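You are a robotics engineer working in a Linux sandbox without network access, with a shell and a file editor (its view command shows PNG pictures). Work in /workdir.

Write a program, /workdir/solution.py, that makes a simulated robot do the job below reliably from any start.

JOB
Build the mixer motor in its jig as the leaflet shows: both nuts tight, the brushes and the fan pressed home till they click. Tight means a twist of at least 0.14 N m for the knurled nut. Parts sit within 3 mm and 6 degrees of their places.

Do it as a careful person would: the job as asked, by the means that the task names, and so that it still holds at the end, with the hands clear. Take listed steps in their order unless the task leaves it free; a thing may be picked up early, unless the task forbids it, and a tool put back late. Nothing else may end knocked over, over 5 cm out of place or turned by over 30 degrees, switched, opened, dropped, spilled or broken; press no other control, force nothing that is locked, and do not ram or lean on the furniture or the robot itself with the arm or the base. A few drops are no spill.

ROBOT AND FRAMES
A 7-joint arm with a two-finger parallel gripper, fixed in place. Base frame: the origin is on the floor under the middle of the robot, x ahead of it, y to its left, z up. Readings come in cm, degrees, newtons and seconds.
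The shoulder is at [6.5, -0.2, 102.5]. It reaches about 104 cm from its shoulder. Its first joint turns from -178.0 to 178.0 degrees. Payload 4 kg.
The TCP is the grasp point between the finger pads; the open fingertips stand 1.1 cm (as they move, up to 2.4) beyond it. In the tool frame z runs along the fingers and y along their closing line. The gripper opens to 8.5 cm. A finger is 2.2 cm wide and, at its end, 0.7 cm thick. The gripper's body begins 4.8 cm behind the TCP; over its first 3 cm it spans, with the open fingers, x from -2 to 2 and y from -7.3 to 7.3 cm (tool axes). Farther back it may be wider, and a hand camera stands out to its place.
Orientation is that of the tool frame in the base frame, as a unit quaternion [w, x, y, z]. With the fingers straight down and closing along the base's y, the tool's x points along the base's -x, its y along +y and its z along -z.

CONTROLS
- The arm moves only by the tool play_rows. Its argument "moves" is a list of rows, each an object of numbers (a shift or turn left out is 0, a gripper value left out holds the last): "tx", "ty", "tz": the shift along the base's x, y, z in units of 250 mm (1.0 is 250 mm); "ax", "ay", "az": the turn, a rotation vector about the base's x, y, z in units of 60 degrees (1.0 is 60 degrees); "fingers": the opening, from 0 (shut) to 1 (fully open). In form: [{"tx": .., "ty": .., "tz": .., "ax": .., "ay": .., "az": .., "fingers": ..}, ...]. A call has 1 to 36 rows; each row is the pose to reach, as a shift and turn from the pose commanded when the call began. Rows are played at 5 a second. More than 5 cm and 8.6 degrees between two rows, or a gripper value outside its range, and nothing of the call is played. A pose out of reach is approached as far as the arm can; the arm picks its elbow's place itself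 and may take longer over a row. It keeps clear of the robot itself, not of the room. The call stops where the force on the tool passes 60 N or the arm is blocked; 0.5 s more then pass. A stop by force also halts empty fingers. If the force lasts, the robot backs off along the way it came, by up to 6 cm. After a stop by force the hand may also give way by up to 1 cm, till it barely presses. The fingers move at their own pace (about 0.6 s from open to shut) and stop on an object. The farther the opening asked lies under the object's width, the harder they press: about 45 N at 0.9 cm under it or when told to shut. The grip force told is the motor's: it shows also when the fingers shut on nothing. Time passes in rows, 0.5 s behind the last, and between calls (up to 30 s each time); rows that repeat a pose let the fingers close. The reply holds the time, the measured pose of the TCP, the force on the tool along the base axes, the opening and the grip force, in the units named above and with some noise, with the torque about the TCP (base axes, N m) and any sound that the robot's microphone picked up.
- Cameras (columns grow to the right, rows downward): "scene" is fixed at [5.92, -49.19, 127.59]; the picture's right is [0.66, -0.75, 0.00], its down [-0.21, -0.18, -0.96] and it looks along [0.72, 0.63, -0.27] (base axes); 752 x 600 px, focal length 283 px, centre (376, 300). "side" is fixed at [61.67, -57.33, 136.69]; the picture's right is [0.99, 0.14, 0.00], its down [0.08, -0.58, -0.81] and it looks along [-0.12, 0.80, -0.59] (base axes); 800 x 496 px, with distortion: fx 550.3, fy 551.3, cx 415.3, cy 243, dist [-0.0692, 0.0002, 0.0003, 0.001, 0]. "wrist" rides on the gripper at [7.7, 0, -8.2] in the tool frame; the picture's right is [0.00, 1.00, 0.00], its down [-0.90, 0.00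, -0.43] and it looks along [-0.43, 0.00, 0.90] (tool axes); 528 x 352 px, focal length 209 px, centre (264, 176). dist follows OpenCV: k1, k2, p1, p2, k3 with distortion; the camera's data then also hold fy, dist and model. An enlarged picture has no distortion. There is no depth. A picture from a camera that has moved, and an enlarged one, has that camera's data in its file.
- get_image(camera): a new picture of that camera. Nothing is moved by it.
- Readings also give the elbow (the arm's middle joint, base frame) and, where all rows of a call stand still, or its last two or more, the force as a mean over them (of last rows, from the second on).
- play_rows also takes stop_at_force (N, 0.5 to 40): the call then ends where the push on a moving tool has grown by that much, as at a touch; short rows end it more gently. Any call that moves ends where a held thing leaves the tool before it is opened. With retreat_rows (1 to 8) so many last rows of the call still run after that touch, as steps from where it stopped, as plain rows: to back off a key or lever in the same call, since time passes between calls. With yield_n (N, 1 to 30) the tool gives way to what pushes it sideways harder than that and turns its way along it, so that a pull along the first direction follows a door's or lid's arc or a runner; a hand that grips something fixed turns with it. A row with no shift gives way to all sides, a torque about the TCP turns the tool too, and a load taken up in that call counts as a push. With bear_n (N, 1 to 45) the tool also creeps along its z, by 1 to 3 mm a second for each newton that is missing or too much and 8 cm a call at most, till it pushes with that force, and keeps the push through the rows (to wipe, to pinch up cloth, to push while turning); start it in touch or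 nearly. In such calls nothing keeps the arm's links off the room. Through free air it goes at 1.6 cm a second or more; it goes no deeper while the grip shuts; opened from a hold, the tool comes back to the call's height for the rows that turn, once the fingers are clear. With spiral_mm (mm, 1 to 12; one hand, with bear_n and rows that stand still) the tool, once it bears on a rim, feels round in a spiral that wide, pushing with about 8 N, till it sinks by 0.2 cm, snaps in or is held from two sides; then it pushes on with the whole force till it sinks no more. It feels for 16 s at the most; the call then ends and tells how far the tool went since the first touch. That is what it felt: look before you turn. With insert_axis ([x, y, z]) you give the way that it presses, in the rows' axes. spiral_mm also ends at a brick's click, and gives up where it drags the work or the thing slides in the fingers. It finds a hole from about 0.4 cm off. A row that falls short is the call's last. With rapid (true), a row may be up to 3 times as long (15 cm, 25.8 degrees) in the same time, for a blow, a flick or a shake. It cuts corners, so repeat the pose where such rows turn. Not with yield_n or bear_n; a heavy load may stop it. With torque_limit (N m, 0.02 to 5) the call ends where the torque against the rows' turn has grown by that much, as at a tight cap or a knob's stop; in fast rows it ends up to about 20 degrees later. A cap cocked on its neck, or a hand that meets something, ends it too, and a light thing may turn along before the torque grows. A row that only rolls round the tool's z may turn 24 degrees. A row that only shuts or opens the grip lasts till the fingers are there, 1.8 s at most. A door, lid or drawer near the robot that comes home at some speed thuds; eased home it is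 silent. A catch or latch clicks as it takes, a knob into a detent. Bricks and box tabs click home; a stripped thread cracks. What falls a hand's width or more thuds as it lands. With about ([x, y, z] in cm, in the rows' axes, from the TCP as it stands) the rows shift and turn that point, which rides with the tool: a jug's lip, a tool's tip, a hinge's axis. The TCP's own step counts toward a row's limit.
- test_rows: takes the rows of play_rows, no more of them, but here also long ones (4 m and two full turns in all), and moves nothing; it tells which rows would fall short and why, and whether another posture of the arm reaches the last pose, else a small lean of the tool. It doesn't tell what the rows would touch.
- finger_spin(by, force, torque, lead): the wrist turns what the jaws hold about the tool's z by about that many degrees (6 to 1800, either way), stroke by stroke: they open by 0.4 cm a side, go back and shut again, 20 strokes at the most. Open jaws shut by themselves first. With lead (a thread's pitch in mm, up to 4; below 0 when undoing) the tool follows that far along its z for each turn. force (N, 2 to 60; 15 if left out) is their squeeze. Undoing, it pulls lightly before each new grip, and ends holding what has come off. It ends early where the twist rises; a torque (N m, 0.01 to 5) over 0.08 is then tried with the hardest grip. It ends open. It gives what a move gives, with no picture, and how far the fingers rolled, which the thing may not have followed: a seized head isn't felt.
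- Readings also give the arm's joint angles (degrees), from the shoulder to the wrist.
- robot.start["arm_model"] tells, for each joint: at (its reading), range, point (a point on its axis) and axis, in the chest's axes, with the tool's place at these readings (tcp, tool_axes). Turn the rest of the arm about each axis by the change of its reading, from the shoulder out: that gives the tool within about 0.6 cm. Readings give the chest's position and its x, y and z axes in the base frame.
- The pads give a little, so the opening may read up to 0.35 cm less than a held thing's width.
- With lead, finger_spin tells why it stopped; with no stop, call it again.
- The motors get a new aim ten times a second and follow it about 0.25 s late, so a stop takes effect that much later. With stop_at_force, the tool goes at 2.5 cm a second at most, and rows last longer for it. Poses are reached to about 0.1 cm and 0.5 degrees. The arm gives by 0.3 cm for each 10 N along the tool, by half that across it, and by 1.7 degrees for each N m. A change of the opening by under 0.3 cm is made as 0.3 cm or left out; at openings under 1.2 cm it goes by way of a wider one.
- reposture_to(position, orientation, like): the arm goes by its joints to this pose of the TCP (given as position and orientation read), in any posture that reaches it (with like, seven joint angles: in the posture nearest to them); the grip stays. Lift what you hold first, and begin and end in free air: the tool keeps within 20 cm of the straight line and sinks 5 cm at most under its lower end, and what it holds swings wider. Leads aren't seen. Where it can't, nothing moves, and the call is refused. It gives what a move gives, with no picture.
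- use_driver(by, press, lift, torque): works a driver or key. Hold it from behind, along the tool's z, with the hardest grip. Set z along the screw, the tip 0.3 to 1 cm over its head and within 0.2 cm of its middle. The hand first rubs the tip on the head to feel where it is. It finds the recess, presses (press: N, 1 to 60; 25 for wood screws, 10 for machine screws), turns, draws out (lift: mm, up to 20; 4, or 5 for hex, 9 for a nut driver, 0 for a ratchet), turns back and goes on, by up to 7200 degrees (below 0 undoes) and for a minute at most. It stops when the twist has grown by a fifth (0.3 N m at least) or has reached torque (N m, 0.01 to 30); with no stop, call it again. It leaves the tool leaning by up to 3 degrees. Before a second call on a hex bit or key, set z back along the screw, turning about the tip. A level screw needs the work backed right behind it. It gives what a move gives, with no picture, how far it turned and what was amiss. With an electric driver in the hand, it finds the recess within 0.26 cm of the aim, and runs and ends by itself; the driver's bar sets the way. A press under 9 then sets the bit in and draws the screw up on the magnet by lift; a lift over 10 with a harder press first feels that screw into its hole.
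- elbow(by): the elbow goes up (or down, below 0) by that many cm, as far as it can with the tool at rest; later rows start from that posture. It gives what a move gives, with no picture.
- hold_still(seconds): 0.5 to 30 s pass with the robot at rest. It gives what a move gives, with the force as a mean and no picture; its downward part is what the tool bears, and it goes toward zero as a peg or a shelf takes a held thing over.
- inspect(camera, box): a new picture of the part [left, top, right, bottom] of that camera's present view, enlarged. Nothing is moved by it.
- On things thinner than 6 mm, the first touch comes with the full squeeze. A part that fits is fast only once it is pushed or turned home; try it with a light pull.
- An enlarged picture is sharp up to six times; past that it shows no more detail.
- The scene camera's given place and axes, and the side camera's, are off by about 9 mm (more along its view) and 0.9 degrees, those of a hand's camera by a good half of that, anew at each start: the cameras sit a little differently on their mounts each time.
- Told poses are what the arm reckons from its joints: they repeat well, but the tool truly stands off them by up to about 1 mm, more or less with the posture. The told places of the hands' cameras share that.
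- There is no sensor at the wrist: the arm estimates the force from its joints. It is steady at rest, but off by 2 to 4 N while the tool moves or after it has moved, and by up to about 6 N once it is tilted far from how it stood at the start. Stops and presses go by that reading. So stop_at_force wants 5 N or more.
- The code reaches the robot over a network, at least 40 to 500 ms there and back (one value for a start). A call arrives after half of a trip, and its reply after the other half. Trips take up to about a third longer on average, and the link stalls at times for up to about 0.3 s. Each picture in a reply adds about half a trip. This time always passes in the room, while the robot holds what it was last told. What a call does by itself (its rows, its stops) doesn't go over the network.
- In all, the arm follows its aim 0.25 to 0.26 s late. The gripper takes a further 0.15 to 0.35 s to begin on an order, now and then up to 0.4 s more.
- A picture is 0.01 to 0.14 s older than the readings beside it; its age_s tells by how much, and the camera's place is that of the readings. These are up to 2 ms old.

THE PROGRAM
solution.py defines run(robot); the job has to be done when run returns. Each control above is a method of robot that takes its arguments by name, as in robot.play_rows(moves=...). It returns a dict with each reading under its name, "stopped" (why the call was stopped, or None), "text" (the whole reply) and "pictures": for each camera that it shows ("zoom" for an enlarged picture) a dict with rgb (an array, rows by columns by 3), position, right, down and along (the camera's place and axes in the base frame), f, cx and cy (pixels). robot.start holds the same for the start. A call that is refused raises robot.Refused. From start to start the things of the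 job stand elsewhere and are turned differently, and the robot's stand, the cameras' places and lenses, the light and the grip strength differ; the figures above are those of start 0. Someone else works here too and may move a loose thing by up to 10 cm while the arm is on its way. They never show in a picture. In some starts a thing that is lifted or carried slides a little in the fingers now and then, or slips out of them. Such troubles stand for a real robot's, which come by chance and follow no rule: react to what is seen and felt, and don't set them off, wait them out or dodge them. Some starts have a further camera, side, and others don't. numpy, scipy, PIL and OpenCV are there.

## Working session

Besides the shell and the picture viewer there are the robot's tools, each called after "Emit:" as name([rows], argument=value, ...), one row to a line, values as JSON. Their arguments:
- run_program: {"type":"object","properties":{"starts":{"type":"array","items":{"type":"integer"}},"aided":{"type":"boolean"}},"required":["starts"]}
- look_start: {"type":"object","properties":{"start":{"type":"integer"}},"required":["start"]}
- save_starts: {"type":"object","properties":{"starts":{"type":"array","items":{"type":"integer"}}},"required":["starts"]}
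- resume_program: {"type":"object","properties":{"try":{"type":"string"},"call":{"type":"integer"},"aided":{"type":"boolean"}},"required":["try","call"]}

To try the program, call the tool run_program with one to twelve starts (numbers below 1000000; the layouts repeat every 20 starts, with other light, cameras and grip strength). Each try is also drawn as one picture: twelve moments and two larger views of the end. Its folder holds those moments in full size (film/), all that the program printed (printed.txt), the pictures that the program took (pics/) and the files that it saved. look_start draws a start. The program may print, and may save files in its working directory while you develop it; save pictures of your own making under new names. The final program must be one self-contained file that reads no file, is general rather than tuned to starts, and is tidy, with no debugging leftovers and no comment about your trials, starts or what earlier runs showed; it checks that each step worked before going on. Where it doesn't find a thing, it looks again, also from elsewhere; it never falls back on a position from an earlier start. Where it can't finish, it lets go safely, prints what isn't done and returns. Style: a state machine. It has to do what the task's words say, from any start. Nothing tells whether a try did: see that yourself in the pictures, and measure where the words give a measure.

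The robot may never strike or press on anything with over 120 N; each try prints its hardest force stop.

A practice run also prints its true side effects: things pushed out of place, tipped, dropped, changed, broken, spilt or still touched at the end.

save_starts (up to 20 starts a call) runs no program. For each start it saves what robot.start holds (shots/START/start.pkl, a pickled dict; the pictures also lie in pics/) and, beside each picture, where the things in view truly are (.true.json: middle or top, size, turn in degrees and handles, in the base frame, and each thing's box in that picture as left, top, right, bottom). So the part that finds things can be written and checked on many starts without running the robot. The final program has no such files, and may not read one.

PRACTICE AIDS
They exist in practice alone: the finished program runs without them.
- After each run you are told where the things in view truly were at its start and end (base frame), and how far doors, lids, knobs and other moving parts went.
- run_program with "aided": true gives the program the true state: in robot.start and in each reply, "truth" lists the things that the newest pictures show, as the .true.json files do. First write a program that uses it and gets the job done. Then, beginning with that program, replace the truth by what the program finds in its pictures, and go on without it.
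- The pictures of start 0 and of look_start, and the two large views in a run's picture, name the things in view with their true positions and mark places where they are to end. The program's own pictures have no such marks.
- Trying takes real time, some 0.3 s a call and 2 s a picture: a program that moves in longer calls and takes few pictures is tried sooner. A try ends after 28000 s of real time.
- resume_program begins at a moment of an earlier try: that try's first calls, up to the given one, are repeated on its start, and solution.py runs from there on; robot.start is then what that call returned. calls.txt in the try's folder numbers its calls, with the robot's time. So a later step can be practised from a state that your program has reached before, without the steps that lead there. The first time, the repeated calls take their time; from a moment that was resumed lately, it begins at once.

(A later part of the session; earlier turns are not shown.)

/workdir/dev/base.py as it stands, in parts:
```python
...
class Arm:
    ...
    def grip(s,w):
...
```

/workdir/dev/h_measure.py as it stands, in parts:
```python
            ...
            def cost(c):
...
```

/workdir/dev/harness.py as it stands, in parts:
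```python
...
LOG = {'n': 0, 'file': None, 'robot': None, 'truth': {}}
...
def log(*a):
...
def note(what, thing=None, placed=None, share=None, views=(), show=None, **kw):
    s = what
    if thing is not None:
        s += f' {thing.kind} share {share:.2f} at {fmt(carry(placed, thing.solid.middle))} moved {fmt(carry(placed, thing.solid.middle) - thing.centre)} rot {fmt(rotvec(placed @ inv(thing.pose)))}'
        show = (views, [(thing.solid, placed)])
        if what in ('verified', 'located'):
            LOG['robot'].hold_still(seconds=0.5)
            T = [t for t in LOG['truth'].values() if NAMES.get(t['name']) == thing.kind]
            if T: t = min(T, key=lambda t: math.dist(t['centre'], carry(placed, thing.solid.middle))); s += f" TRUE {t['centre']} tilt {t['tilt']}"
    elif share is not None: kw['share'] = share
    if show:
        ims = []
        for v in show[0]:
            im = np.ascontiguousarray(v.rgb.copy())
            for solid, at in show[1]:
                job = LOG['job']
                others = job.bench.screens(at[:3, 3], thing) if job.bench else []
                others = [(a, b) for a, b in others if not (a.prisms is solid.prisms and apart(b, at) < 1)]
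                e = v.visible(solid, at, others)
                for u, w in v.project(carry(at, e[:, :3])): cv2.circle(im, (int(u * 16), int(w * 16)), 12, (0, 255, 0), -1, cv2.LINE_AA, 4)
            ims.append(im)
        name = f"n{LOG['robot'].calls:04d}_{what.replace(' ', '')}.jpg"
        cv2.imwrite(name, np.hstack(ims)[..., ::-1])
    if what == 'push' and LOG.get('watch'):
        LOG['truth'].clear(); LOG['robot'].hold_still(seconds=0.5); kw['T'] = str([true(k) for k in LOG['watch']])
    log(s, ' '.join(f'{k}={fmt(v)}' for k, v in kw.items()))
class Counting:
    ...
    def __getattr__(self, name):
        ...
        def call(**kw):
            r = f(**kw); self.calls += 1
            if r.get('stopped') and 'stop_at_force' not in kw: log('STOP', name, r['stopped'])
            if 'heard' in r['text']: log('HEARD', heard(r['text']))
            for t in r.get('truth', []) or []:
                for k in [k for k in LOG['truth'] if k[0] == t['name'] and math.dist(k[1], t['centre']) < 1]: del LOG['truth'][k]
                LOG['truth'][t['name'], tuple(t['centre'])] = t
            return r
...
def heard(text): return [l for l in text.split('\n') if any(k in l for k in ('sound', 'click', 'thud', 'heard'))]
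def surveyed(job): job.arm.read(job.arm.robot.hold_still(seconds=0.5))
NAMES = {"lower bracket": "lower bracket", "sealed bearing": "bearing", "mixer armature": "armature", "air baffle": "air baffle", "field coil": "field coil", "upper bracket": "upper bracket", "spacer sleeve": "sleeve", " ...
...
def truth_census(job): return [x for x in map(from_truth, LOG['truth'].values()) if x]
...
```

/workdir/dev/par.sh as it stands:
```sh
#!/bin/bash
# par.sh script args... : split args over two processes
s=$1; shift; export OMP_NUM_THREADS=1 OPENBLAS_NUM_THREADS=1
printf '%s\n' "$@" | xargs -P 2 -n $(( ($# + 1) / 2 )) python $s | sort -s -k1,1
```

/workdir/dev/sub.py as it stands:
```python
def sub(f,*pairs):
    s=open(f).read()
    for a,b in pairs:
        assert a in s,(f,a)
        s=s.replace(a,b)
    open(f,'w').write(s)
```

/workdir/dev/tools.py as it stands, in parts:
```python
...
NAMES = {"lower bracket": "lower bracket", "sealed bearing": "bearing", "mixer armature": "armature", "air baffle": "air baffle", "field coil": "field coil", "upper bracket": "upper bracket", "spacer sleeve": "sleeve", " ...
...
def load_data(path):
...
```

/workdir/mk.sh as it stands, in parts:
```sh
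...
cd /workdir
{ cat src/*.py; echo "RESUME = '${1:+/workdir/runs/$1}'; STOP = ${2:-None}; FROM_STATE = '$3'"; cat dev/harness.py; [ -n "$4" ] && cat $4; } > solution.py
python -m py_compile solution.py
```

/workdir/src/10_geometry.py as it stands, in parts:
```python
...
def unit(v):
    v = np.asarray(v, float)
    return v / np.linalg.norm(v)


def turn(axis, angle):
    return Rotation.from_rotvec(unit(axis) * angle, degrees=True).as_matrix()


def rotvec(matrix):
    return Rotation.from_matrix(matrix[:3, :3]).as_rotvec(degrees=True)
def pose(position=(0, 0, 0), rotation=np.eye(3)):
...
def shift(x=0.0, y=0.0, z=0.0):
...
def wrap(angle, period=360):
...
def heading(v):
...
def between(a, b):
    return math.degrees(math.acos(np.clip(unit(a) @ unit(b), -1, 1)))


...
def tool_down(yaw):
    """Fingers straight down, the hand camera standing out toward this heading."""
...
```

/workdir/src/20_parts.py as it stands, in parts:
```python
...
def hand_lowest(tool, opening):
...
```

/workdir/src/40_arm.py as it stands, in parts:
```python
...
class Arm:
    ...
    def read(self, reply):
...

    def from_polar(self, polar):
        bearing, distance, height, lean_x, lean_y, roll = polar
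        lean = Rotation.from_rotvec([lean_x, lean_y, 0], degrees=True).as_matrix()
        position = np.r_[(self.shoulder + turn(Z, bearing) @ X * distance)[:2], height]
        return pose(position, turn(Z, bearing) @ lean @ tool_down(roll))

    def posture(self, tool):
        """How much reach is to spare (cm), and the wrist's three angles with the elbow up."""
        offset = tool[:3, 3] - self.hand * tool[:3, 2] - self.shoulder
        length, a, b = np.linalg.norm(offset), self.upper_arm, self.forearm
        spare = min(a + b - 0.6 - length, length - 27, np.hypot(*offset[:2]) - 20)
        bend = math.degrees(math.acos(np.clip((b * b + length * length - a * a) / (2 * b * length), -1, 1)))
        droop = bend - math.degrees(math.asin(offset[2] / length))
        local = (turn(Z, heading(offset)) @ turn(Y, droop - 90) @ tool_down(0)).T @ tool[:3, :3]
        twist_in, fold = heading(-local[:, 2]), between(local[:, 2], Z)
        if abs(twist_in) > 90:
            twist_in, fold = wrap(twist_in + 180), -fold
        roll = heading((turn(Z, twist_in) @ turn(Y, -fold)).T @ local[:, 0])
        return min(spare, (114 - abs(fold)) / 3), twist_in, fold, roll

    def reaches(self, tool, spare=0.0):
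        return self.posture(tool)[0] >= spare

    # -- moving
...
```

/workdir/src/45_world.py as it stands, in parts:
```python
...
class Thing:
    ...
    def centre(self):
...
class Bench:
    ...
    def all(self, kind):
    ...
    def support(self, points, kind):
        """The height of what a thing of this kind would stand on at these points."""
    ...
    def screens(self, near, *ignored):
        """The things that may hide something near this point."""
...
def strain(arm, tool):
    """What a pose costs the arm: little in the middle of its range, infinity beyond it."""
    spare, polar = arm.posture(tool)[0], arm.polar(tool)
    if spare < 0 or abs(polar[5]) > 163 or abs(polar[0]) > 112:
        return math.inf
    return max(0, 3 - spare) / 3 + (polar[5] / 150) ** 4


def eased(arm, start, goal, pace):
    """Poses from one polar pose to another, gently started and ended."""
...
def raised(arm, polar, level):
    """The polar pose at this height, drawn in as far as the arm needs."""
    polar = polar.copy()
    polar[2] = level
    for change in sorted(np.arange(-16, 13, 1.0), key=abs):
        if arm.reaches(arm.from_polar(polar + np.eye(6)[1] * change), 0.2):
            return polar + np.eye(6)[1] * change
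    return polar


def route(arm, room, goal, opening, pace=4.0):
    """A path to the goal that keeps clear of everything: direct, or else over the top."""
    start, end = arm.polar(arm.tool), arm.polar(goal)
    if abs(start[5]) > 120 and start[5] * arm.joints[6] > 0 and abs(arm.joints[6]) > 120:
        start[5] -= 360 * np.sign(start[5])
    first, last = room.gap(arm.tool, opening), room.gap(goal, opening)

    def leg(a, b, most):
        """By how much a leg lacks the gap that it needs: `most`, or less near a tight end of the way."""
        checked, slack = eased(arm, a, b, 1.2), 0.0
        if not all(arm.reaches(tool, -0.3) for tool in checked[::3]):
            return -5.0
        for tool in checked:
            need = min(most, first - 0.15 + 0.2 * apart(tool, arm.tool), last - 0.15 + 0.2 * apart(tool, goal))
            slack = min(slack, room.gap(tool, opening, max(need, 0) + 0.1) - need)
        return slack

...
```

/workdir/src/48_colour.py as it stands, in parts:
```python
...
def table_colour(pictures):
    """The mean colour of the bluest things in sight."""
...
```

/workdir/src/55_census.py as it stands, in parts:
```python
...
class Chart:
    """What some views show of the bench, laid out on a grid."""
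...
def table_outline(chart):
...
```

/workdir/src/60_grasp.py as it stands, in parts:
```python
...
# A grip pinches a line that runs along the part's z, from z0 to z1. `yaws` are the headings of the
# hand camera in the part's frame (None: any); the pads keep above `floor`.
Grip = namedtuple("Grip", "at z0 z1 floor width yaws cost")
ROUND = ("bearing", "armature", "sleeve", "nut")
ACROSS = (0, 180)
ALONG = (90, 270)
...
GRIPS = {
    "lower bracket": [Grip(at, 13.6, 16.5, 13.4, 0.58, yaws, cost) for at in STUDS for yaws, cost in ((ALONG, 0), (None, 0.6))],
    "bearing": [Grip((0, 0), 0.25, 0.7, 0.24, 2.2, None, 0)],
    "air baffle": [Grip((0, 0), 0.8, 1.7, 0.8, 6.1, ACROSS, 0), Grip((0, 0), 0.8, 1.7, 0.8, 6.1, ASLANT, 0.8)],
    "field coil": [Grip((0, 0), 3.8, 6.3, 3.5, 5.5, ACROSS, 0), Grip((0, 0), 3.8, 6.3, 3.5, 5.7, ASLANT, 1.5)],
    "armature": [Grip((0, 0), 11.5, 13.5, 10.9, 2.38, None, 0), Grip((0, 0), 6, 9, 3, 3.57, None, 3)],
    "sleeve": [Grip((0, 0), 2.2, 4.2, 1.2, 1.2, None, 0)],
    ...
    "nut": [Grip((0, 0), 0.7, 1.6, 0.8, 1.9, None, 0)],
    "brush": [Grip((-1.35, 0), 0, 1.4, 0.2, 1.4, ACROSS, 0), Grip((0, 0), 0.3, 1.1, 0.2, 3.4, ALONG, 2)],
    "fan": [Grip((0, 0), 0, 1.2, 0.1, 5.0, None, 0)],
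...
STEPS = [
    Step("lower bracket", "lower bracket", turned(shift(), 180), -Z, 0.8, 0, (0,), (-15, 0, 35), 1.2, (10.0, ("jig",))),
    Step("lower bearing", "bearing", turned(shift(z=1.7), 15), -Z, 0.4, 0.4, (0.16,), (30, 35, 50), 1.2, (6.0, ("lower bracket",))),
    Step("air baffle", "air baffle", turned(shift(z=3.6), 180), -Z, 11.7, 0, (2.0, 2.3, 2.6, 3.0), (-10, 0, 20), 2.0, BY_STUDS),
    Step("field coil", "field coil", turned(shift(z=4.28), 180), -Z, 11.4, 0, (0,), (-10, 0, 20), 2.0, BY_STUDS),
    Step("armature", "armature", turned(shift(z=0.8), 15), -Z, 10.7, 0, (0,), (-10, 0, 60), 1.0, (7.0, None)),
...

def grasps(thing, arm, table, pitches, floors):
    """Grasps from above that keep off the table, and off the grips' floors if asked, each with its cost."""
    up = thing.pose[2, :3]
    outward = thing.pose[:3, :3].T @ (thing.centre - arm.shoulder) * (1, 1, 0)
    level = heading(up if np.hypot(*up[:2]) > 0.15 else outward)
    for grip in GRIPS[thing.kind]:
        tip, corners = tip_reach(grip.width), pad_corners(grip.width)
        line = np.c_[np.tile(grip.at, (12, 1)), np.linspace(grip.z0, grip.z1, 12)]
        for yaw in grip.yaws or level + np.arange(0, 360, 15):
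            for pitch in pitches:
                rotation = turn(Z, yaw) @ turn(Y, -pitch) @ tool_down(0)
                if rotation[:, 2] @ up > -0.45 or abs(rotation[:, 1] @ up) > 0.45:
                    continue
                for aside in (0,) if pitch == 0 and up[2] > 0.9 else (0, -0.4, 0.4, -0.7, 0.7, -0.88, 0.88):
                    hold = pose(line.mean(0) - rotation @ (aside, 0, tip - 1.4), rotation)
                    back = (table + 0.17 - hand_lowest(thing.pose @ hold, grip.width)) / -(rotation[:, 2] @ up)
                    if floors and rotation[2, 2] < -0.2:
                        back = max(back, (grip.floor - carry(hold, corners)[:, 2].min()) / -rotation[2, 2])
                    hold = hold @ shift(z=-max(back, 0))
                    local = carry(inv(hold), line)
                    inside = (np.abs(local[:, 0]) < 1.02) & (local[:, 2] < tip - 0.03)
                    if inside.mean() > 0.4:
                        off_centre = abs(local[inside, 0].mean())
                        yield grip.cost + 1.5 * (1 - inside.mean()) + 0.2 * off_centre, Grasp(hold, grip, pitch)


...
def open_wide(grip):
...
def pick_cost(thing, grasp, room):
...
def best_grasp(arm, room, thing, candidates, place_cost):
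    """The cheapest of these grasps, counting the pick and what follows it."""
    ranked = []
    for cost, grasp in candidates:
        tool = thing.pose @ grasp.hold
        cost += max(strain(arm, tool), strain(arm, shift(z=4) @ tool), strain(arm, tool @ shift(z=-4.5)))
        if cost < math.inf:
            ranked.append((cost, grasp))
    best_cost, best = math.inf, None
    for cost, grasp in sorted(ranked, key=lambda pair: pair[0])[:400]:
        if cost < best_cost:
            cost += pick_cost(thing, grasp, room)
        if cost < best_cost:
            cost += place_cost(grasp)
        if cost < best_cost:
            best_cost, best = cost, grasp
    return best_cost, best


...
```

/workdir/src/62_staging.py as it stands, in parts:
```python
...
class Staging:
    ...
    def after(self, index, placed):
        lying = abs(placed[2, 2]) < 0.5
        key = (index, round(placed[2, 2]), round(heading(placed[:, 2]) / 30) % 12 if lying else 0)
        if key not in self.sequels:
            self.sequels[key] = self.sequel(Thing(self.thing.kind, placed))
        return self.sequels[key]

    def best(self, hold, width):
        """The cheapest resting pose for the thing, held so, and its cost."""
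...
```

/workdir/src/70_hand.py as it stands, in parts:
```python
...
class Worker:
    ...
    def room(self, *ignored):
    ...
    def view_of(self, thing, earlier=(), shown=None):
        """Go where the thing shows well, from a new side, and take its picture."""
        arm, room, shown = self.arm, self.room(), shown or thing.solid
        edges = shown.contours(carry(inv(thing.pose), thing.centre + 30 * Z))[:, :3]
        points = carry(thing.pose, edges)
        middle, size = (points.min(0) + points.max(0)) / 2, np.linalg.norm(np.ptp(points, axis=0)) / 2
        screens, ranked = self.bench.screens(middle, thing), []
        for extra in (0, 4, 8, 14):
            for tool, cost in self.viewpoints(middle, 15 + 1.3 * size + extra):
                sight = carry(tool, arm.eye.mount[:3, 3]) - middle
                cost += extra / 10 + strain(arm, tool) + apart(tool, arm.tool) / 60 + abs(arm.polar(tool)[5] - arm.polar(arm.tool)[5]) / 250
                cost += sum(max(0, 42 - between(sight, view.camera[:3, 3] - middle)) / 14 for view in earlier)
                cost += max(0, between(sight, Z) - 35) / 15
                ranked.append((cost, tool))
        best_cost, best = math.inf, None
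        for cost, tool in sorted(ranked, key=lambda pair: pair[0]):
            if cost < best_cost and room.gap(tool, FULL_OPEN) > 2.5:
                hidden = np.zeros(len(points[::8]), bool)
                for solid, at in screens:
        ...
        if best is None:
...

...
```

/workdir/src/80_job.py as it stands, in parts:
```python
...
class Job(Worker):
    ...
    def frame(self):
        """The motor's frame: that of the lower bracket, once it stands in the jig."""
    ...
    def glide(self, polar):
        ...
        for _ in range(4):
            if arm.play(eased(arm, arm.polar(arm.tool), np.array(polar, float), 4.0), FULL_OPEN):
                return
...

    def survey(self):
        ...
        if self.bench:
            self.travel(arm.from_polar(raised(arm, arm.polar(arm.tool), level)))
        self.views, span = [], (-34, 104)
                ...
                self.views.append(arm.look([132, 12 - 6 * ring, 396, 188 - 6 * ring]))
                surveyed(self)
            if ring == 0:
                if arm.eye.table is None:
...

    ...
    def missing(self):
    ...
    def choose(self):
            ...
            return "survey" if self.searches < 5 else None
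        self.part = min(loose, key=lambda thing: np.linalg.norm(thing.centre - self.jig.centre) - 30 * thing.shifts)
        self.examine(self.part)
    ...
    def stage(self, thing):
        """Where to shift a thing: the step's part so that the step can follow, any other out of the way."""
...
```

```bash
cd /workdir && cut -c1-150 runs/041_start23/log.txt
```

```text
[2] 58 54 150 [ 58.    53.96  97.03   0.16   0.   150.24] [54.7, 34.8, -5.6, 72.2, 3.2, 73.2, 148.0] 2
[3] 58 54 170 [ 57.98  54.    96.98   0.16   0.03 169.67] [51.8, 35.3, -10.9, 72.0, 6.5, 73.3, 165.1] 3
[4] 58 54 185 [  57.97   53.96   97.01    0.05    0.1  -175.04] [46.2, 36.6, -21.5, 71.6, 13.2, 74.3, 175.6] 4
[5] 58 54 200 [  58.13   54.05   96.98   -0.15   -0.07 -160.06] [32.4, 44.7, -53.3, 70.9, 35.0, 80.5, 175.4] 5
[6] 58 54 90 [57.96 54.04 96.98 -0.14  0.08 90.24] [43.3, 37.8, -27.6, 71.3, 17.3, 75.1, 77.8] 6
[8] 58 54 -90 [ 57.98  54.    97.05  -0.08  -0.14 -90.25] [65.7, 34.7, 14.0, 72.8, -8.1, 73.4, -84.0] 8
[9] 58 54 -170 [  57.99   53.87   96.99    0.1    -0.05 -169.84] [76.4, 36.8, 34.3, 73.6, -20.5, 75.5, -154.4] 9
[10] 58 54 -185 [ 57.98  54.03  97.02  -0.06  -0.1  175.  ] [78.1, 37.6, 37.8, 73.3, -22.7, 76.4, -168.0] 10
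[12] 58 54 0 [58.01 54.   96.92 -0.32 -0.35 -0.01] [53.7, 34.9, -7.8, 72.5, 5.0, 72.7, -3.5] 12
[14] 58 64 150 [ 57.96  64.02  97.    -0.16  -0.17 150.16] [48.1, 53.9, -32.8, 40.7, 26.2, 90.1, 139.3] 14
[15] 58 64 170 [ 58.04  64.07  97.05   0.06   0.09 169.71] [47.4, 54.8, -36.1, 39.8, 28.6, 91.2, 158.1] 15
[16] 58 64 185 [  57.97   63.96   96.99   -0.1    -0.21 -175.04] [46.5, 54.8, -38.5, 41.0, 30.7, 90.8, 172.3] 16
[17] 58 64 200 [  57.98   64.02   96.98   -0.14    0.29 -159.9 ] [41.2, 69.4, -92.5, 39.2, 78.6, 107.7, 175.5] 17
[18] 58 64 90 [58.06 63.97 96.99 -0.2   0.3  90.03] [41.1, 67.1, -85.1, 39.3, 71.6, 104.9, 66.3] 18
[20] 58 64 -90 [ 58.06  64.    96.97  -0.09   0.33 -89.85] [41.8, 62.9, -70.3, 39.2, 58.1, 99.8, -110.7] 20
[21] 58 64 -170 [  58.03   64.03   97.07   -0.09   -0.21 -170.05] [52.9, 51.6, -15.9, 41.1, 12.5, 88.2, -175.3] 21
[22] 58 64 -185 [ 58.    63.98  96.97   0.22   0.13 174.72] [67.1, 52.0, 29.3, 41.8, -22.8, 90.3, -175.4] 22
[24] 58 64 0 [57.91 63.98 96.99  0.31  0.09  0.14] [55.9, 51.0, -5.6, 41.1, 4.1, 88.1, -1.5] 24
[26] 30 54 150 [ 30.04  54.06  96.97   0.12  -0.47 149.73] [11.4, 39.1, -35.3, 71.7, 22.0, 75.4, 133.9] 26
[27] 30 54 170 [ 30.02  53.99  97.07   0.22   0.28 170.26] [9.3, 40.7, -40.3, 70.8, 25.3, 77.4, 152.3] 27
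[28] 30 54 185 [  29.98   53.96   96.98   -0.27   -0.17 -175.17] [8.0, 41.3, -43.6, 71.5, 28.1, 77.5, 164.7] 28
[29] 30 54 200 [  29.93   54.11   97.01    0.13    0.22 -159.88] [4.0, 45.2, -54.1, 70.5, 35.4, 81.1, 175.4] 29
[30] 30 54 90 [30.03 53.94 96.99 -0.07  0.35 89.87] [15.2, 37.8, -27.8, 71.2, 17.3, 75.3, 77.4] 30
[32] 30 54 -90 [ 30.05  54.    97.03   0.24   0.27 -89.95] [37.9, 35.0, 14.7, 72.3, -8.8, 74.1, -83.2] 32
[33] 30 54 -170 [  30.03   54.02   96.92   -0.07    0.25 -169.9 ] [48.1, 37.2, 33.7, 72.9, -20.1, 76.0, -154.8] 33
[34] 30 54 -185 [ 29.92  54.02  97.03   0.07   0.22 174.79] [49.8, 37.7, 37.4, 73.0, -22.4, 76.7, -168.4] 34
[36] 30 54 0 [30.03 53.97 97.06  0.17  0.19  0.24] [25.9, 35.1, -7.2, 71.7, 4.2, 73.6, -2.7] 36
```

```bash
cd /workdir && python - <<'E'
exec(open('dev/sub.py').read())
sub('src/40_arm.py',("""    def from_polar(self, polar):""","""    def here(self):
        \"\"\"The tool's polar pose, its roll counted on past half a turn as the wrist has it.\"\"\"
        polar = self.polar(self.tool)
        if abs(polar[5]) > 140 and polar[5] * self.joints[6] < 0:
            polar[5] -= 360 * np.sign(polar[5])
        return polar

    def from_polar(self, polar):"""))
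sub('src/45_world.py',("""    start, end = arm.polar(arm.tool), arm.polar(goal)
    if abs(start[5]) > 120 and start[5] * arm.joints[6] > 0 and abs(arm.joints[6]) > 120:
        start[5] -= 360 * np.sign(start[5])
""","""    start, end = arm.here(), arm.polar(goal)
    if abs(end[5]) > 175 and abs(start[5] - end[5]) > 300:
        end[5] -= 360 * np.sign(end[5])
"""),("if spare < 0 or abs(polar[5]) > 163 or abs(polar[0]) > 112:","if spare < 0 or abs(polar[0]) > 112:"))
sub('src/80_job.py',("eased(arm, arm.polar(arm.tool), np.array(polar","eased(arm, arm.here(), np.array(polar"),
("raised(arm, arm.polar(arm.tool), level)","raised(arm, arm.here(), level)"),
("""        self.part = min(loose, key=lambda thing: np.linalg""","""        if abs(self.arm.joints[2]) > 40:
            self.arm.read(self.arm.robot.elbow(by=25))
        self.part = min(loose, key=lambda thing: np.linalg"""))
sub('src/70_hand.py',("abs(arm.polar(tool)[5] - arm.polar(arm.tool)[5]) / 250","abs(arm.polar(tool)[5] - roll) / 250"),
("screens, ranked = self.bench.screens(middle, thing), []","screens, ranked, roll = self.bench.screens(middle, thing), [], arm.here()[5]"))
sub('src/60_grasp.py',
("""    "brush": [Grip((-1.35, 0), 0, 1.4, 0.2, 1.4, ACROSS, 0), Grip((0, 0), 0.3, 1.1, 0.2, 3.4, ALONG, 2)],""",
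 """    "brush": [Grip((-1.35, 0), 0, 1.4, 0.2, 1.4, (0,), 0), Grip((-0.85, 0), 0, 1.4, None, 1.4, ACROSS, 0),
              Grip((0, 0), 0.3, 1.1, None, 3.4, ALONG, 2)],"""),
("the pads keep above `floor`.","the pads keep above `floor` (None: the grip only serves to shift the part)."),
('''def grasps(thing, arm, table, pitches, floors):
    """Grasps from above that keep off the table, and off the grips' floors if asked, each with its cost."""''',
'''def grasps(thing, arm, table, pitches, fitting):
    """Grasps from above that keep off the table, for fitting the thing or for shifting it, each with its cost."""'''),
("""    for grip in GRIPS[thing.kind]:
""","""    for grip in [grip for grip in GRIPS[thing.kind] if grip.floor is not None or not fitting]:
"""),
("if floors and rotation","if fitting and rotation"))
sub('src/62_staging.py',("""        key = (index, round(placed[2, 2]), round(heading(placed[:, 2]) / 30) % 12 if lying else 0)
""","""        yaw = heading(placed[:, 2]) if lying else 0 if self.thing.kind in (*ROUND, "fan") else heading(placed[:, 0])
        key = (index, round(placed[2, 2]), round(yaw / 30) % 12)
"""))
E
time dev/par.sh dev/t_plan.py runs/037_start2[03456789]; grep -A16 '^6 ' truth_all.txt | grep -i "arma\|baff"
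```

```text
20 low0.1 bea1.1p35 air0.8 fie0.0 [armat r77>62 p90 c3.9 46s] arm2.2p50 sle0.1 sle0.1 upp3.3p5 bea0.5 nut0.3 nut1.2 bru1.4 bru0.3 fan0.3
23 [upper r63>66 p10 c1.4 1s] low0.1 bea1.0p35 air0.8 [field r77>66 p20 c2.8 16s] fie0.1 arm2.5p55 sle0.1 sle0.1 upp0.1 bea0.5 nut0.3 [nut r73>66 p10 c1.1 3s] nut0.3 bru0.3 [brush r74>64 p10 c2.6 8s] bru1.8 fan0.3
24 [upper r40>58 p-10 c0.8 1s] low0.2 bea1.4p35 air0.9 fie0.1 arm3.1p50 [sleev r46>60 p-110 c12.6 11s] [sleev r58>58 p-30 c0.1 11s] sle0.1 sle0.1 upp0.1 bea0.4 nut0.3 nut0.3 bru0.3 bru1.9 fan0.3
25 low0.3p5 bea1.0p35 air0.9 fie0.1 [armat r67>65 p90 c3.4 46s] arm2.4p50 sle0.4p5 sle0.1 upp0.2 bea0.4 nut0.5 nut0.3 bru0.3 bru2.1 fan0.3
26 low0.2 bea1.1p35 air0.9 fie0.4p5 !!armature sle0.1 sle0.1 upp0.1 bea0.4 nut0.6 nut0.3 bru2.4 [brush r72>62 p10 c0.8 2s] bru0.3 [fan r74>64 p10 c1.0 12s] fan0.3
27 low0.2 bea1.0p35 air0.9 fie0.2 [armat r47>68 p-90 c4.3 43s] arm2.5p50 sle0.1 sle0.3p5 upp0.1 bea0.5 nut0.3 nut0.3 bru0.3 bru2.0 [fan r45>58 p-10 c1.1 11s] fan0.3
28 low0.1 bea1.0p35 air0.9 fie0.1 arm2.7p60 sle0.1 sle0.1 upp0.2 bea0.5 nut0.3 nut0.3 bru0.3 bru3.2 [fan r74>66 p10 c1.2 15s] fan0.3
29 low1.0p20 bea1.1p35 air0.9 fie0.7p10 !!armature sle0.5p5 sle0.3p5 upp0.3p5 bea0.4 nut0.3 nut0.3 [brush r73>64 p10 c3.6 3s] bru2.2 [fan r71>64 p-10 c1.7 3s] [brush r74>66 p10 c2.2 2s] bru0.3 fan0.3
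     air baffle [25.2, 52.2, 72.8] [9.2, 6.1, 1.7] -85.0 0 [72.0, 73.7] 
     mixer armature [28.2, 43.4, 73.9] [3.6, 3.6, 17.7] 109.0 88 [71.8, 76.0] 
real	3m21.975s
user	6m0.620s
sys	0m0.522s
```

```bash
cd /workdir && cat > dev/t_dbg.py <<'E'
exec(open('/workdir/dev/tools.py').read())
class Rb: start=pickle.load(open('/workdir/shots/0/start.pkl','rb')); Refused=KeyError
for p in sys.argv[1:]:
    d=load_data(p); views=d['survey']; d['eye'].table=table_colour([v.rgb for v in views])
    job=Job(Rb); arm=job.arm; job.jig=Thing('jig',d['jig']); b=job.bench=Bench(d['jig'][2,3]); b.things=[job.jig]+d['things']
    b.outline=table_outline(Chart(b,views,job.jig.centre,62))
    for i,s in enumerate(STEPS[:4]): t=b.all(s.kind)[0]; t.pose=job.frame@s.homes[0]; t.fitted=True; job.done.append(t)
    th=job.part=b.all('armature')[0]; room=job.room(th); pol=arm.polar(pose(th.centre))
    print(p[-2:],pol[:3],'axis rel',wrap(heading(th.pose[:,2])-pol[0]),th.pose[2,2],th.centre,'jig',job.jig.centre,[(t.kind,round(float(cKDTree(t.skin).query(th.skin)[0].min()),1)) for t in b.things if t is not th and cKDTree(t.skin).query(th.skin)[0].min()<8])
    C=list(grasps(th,arm,b.support(th.centre,th.kind),range(-180,180,10),False))
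    S=[g for c,g in C if max(strain(arm,th.pose@g.hold),strain(arm,shift(z=4)@th.pose@g.hold))<99]
    P=[g for g in S if pick_cost(th,g,room)<99]
    print(len(C),len(S),len(P),max(arm.posture(th.pose@g.hold)[0] for c,g in C) if C else None, sorted({g.pitch for g in P}))
    st=job.stage(th); print([(round(c,1),p.round()) for c,p in st.spots])
    for g in P[:400:60]: print(g.pitch,st.best(g.hold,g.grip.width)[0])
E
dev/par.sh dev/t_dbg.py runs/037_start2[69] | sed 's/np.float64//g'
```

```text
-100 3.545356758354896
-130 3.9859413840607756
-70 3.5458383706139367
120 3.424203279123458
130 3.42460779500785
26 [62.914 48.735 73.9  ] axis rel -43.914427017012144 0.03489949670250109 [28.2 43.4 73.9] jig [38.66  38.79  72.881] [('jig', 0.2), ('lower bracket', 2.4), ('bearing', 6.4), ('air baffle', 4.6), ('field coil', 4.8)]
29 [64.914 86.775 73.8  ] axis rel 68.0855025464939 2.220446049250313e-16 [42.8 78.6 73.8] jig [45.779 45.777 72.903] []
876 0 0 -1.5144388247925775 []
891 844 246 22.93793298636649 [-130, -120, -110, -100, -90, -80, -70, -60, 60, 70, 80, 90, 100, 110, 120, 130, 140, 150]
[((1.0), array([30., 53., 72.])), ((1.0), array([37., 58., 72.])), ((1.3), array([47., 52., 72.])), ((1.5), array([24., 49., 72.])), ((1.7), array([71.,  9., 72.])), ((2.7), array([ 6., 66., 72.]))]
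[((1.9), array([35., 59., 72.])), ((2.3), array([30., 55., 72.])), ((3.8), array([23., 60., 72.])), ((4.2), array([17., 65., 72.])), ((5.2), array([71., 11., 72.]))]
```

```bash
cd /workdir && python - <<'E'
exec(open('dev/sub.py').read())
sub('src/60_grasp.py',
("Grip((0, 0), 6, 9, 3, 3.57, None, 3)],","Grip((0, 0), 6, 9, 3, 3.57, None, 3),\n                 Grip((0, 0), 0.2, 1.8, None, 0.78, None, 6), Grip((0, 0), 14.7, 16.2, None, 0.78, None, 6)],"),
("abs(rotation[:, 1] @ up) > 0.45:","abs(rotation[:, 1] @ up) > (0.45 if fitting else 0.72):"),
("""                    back = (table + 0.17 - hand_lowest(thing.pose @ hold, grip.width)) / -(rotation[:, 2] @ up)
""","""                    lowest = min(hand_lowest(thing.pose @ hold, opening) for opening in (grip.width, open_wide(grip)))
                    back = (table + 0.17 - lowest) / -(rotation[:, 2] @ up)
"""),
("yield grip.cost + 1.5 * (1 - inside.mean()) + 0.2 * off_centre,","yield grip.cost + 1.5 * (1 - inside.mean()) + 0.2 * off_centre + 2 * abs(rotation[:, 1] @ up),"),
("sorted(ranked, key=lambda pair: pair[0])[:400]:","sorted(ranked, key=lambda pair: pair[0]):"))
E
time dev/par.sh dev/t_plan.py runs/037_start2[69]
```

```text
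26 low0.2 bea1.1p35 air0.9 fie0.4p5 [armat r49>55 p100 c3.9 98s] arm2.9p60 sle0.1 sle0.1 upp0.1 bea0.4 nut0.6 nut0.3 bru2.4 [brush r72>62 p10 c0.8 2s] bru0.3 [fan r74>64 p10 c1.0 14s] fan0.3
29 low1.0p20 bea1.1p35 air0.9 fie0.7p10 [armat r87>70 p-100 c4.3 24s] arm2.4p50 sle0.5p5 sle0.3p5 upp0.3p5 bea0.4 nut0.3 nut0.3 [brush r73>64 p10 c3.6 3s] bru2.2 [fan r71>64 p-10 c1.7 4s] [brush r74>66 p10 c2.2 2s] bru0.3 fan0.3
real	2m14.387s
user	3m11.630s
sys	0m0.523s
```

```bash
cd /workdir && python - <<'E'
exec(open('dev/sub.py').read())
sub('src/10_geometry.py',
("""    return Rotation.from_rotvec(unit(axis) * angle, degrees=True).as_matrix()


def rotvec""","""    x, y, z = unit(axis).tolist()
    c, s = math.cos(math.radians(angle)), math.sin(math.radians(angle))
    k = 1 - c
    return np.array([(c + x * x * k, x * y * k - z * s, x * z * k + y * s),
                     (x * y * k + z * s, c + y * y * k, y * z * k - x * s),
                     (x * z * k - y * s, y * z * k + x * s, c + z * z * k)])


def rotvec"""),
("    return v / np.linalg.norm(v)\n","    return v / math.hypot(*v)\n"),
("math.acos(np.clip(unit(a) @ unit(b), -1, 1))","math.acos(max(-1.0, min(1.0, unit(a) @ unit(b))))"))
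sub('src/45_world.py',("""    spare, polar = arm.posture(tool)[0], arm.polar(tool)
    if spare < 0 or abs(polar[0]) > 112:
        return math.inf
    return max(0, 3 - spare) / 3 + (polar[5] / 150) ** 4
""","""    spare, bearing = arm.posture(tool)[0], heading(tool[:3, 3] - arm.shoulder)
    if spare < 0 or abs(bearing) > 112:
        return math.inf
    roll = math.degrees(math.atan2(tool[1, 0] + tool[0, 1], tool[0, 0] - tool[1, 1]))
    return max(0, 3 - spare) / 3 + (wrap(roll - bearing) / 150) ** 4
"""))
sub('src/40_arm.py',("""        \"\"\"How much reach is to spare (cm), and the wrist's three angles with the elbow up.\"\"\"""","""        \"\"\"How much reach is to spare (cm), at the elbow or at the wrist.\"\"\""""),
("def posture(self, tool):","def spare(self, tool):"),
("""        offset = tool[:3, 3] - self.hand * tool[:3, 2] - self.shoulder
        length, a, b = np.linalg.norm(offset), self.upper_arm, self.forearm
        spare = min(a + b - 0.6 - length, length - 27, np.hypot(*offset[:2]) - 20)
        bend = math.degrees(math.acos(np.clip((b * b + length * length - a * a) / (2 * b * length), -1, 1)))
        droop = bend - math.degrees(math.asin(offset[2] / length))
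        local = (turn(Z, heading(offset)) @ turn(Y, droop - 90) @ tool_down(0)).T @ tool[:3, :3]
        twist_in, fold = heading(-local[:, 2]), between(local[:, 2], Z)
        if abs(twist_in) > 90:
            twist_in, fold = wrap(twist_in + 180), -fold
        roll = heading((turn(Z, twist_in) @ turn(Y, -fold)).T @ local[:, 0])
        return min(spare, (114 - abs(fold)) / 3), twist_in, fold, roll

    def reaches(self, tool, spare=0.0):
        return self.posture(tool)[0] >= spare
""","""        x, y, z = (tool[:3, 3] - self.hand * tool[:3, 2] - self.shoulder).tolist()
        out, length, a, b = math.hypot(x, y), math.hypot(x, y, z), self.upper_arm, self.forearm
        droop = math.acos(min(1.0, max(-1.0, (b * b + length * length - a * a) / (2 * b * length)))) - math.asin(z / length)
        fold = between((x, y, -out * math.tan(droop)) if droop < math.pi / 2 else -Z, tool[:3, 2])
        return min(a + b - 0.6 - length, length - 27, out - 20, (114 - fold) / 3)
"""))
sub('src/45_world.py',("arm.posture(tool)[0]","arm.spare(tool)"),("arm.reaches(arm.from_polar(polar + np.eye(6)[1] * change), 0.2)","arm.spare(arm.from_polar(polar + np.eye(6)[1] * change)) > 0.2"),("arm.reaches(tool, -0.3)","arm.spare(tool) > -0.3"))
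sub('src/80_job.py',("                surveyed(self)\n",""))
sub('dev/harness.py',("""            for t in r.get('truth', []) or []:
""","""            if 'joint angles' in r and (abs(r['joint angles'][4]) > 110 or abs(r['joint angles'][2]) > 95): log('JOINTS', r['joint angles'])
            if r.get('stopped') and 'stop_at_force' in kw and 'touch' not in r['stopped'] and 'push' not in r['stopped']: log('STOP', r['stopped'])
            for t in r.get('truth', []) or []:
                old = [k for k in LOG['truth'] if k[0] == t['name']]; job = LOG.get('job')
                if job and job.bench and old and min(math.dist(k[1], t['centre']) for k in old) > 0.6 and not (job.held and job.held.kind == NAMES.get(t['name'])) and math.dist(t['centre'][:2], job.jig.centre[:2]) > 6:
                    log('MOVED', t['name'], t['centre'], t['tilt'], 'from', min((k[1] for k in old), key=lambda c: math.dist(c, t['centre'])), 'tcp', r.get('position'))
"""),
("def surveyed(job)","""def stock(job, new):
    T = truth_census(job)
    def err(a): return min([np.linalg.norm(a.centre - t.centre) for t in T if t.kind == a.kind] or [99])
    log('stock', ' '.join(f'{a.kind[:4]}{err(a):.1f}' for a in new), 'missing', job.missing())
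def surveyed(job)"""),
("    log(s, ' '.join","    if what in ('census', 'free fit'): return\n    log(s, ' '.join"),
("        if what in ('verified', 'located'):\n            LOG['robot'].hold_still(seconds=0.5)\n","        if what in ('verified', 'located') and 'truth' in LOG['robot'].start:\n            LOG['robot'].hold_still(seconds=0.5)\n"),
("cv2.imwrite(name, np.hstack(ims)[..., ::-1])","cv2.imwrite(name, np.hstack(ims)[..., ::-1], [cv2.IMWRITE_JPEG_QUALITY, 85])"))
E
cat > /tmp/j.py <<'E'
exec(open('/workdir/dev/tools.py').read())
class Rb: start=pickle.load(open('/workdir/shots/0/start.pkl','rb'))
arm=Arm(Rb); print(arm.upper_arm,arm.forearm,arm.hand)
for p in ([30,50,80,0,0,100],[30,71,75,0,0,-170],[30,60,80,30,-30,60],[30,45,80,0,40,60],[30,60,80,0,30,60],[30,40,80,0,-60,60]):
    t=arm.from_polar(p); print(p,round(arm.spare(t),1),round(wrap(math.degrees(math.atan2(t[1,0]+t[0,1],t[0,0]-t[1,1]))-30),1))
E
python /tmp/j.py; time python dev/t_plan.py runs/037_start26; ./mk.sh; df -h /workdir | tail -1
```

```text
42.07605613647743 31.442067362054928 30.950025848131375
[30, 50, 80, 0, 0, 100] 22.2 100.0
[30, 71, 75, 0, 0, -170] 1.8 -170.0
[30, 60, 80, 30, -30, 60] 20.6 60.0
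[30, 45, 80, 0, 40, 60] 5.2 60.0
[30, 60, 80, 0, 30, 60] -3.1 60.0
[30, 40, 80, 0, -60, 60] -12.1 60.0
26 low0.2 bea1.1p35 air0.9 fie0.4p5 [armat r49>55 p100 c3.9 78s] arm2.9p60 sle0.1 sle0.1 upp0.1 bea0.4 nut0.6 nut0.3 bru2.4 [brush r72>62 p10 c0.8 2s] bru0.3 [fan r74>64 p10 c1.0 9s] fan0.3
/dev/vda        252G  2.4G   79G   3% /
real	1m39.180s
user	1m38.024s
sys	0m0.224s
```

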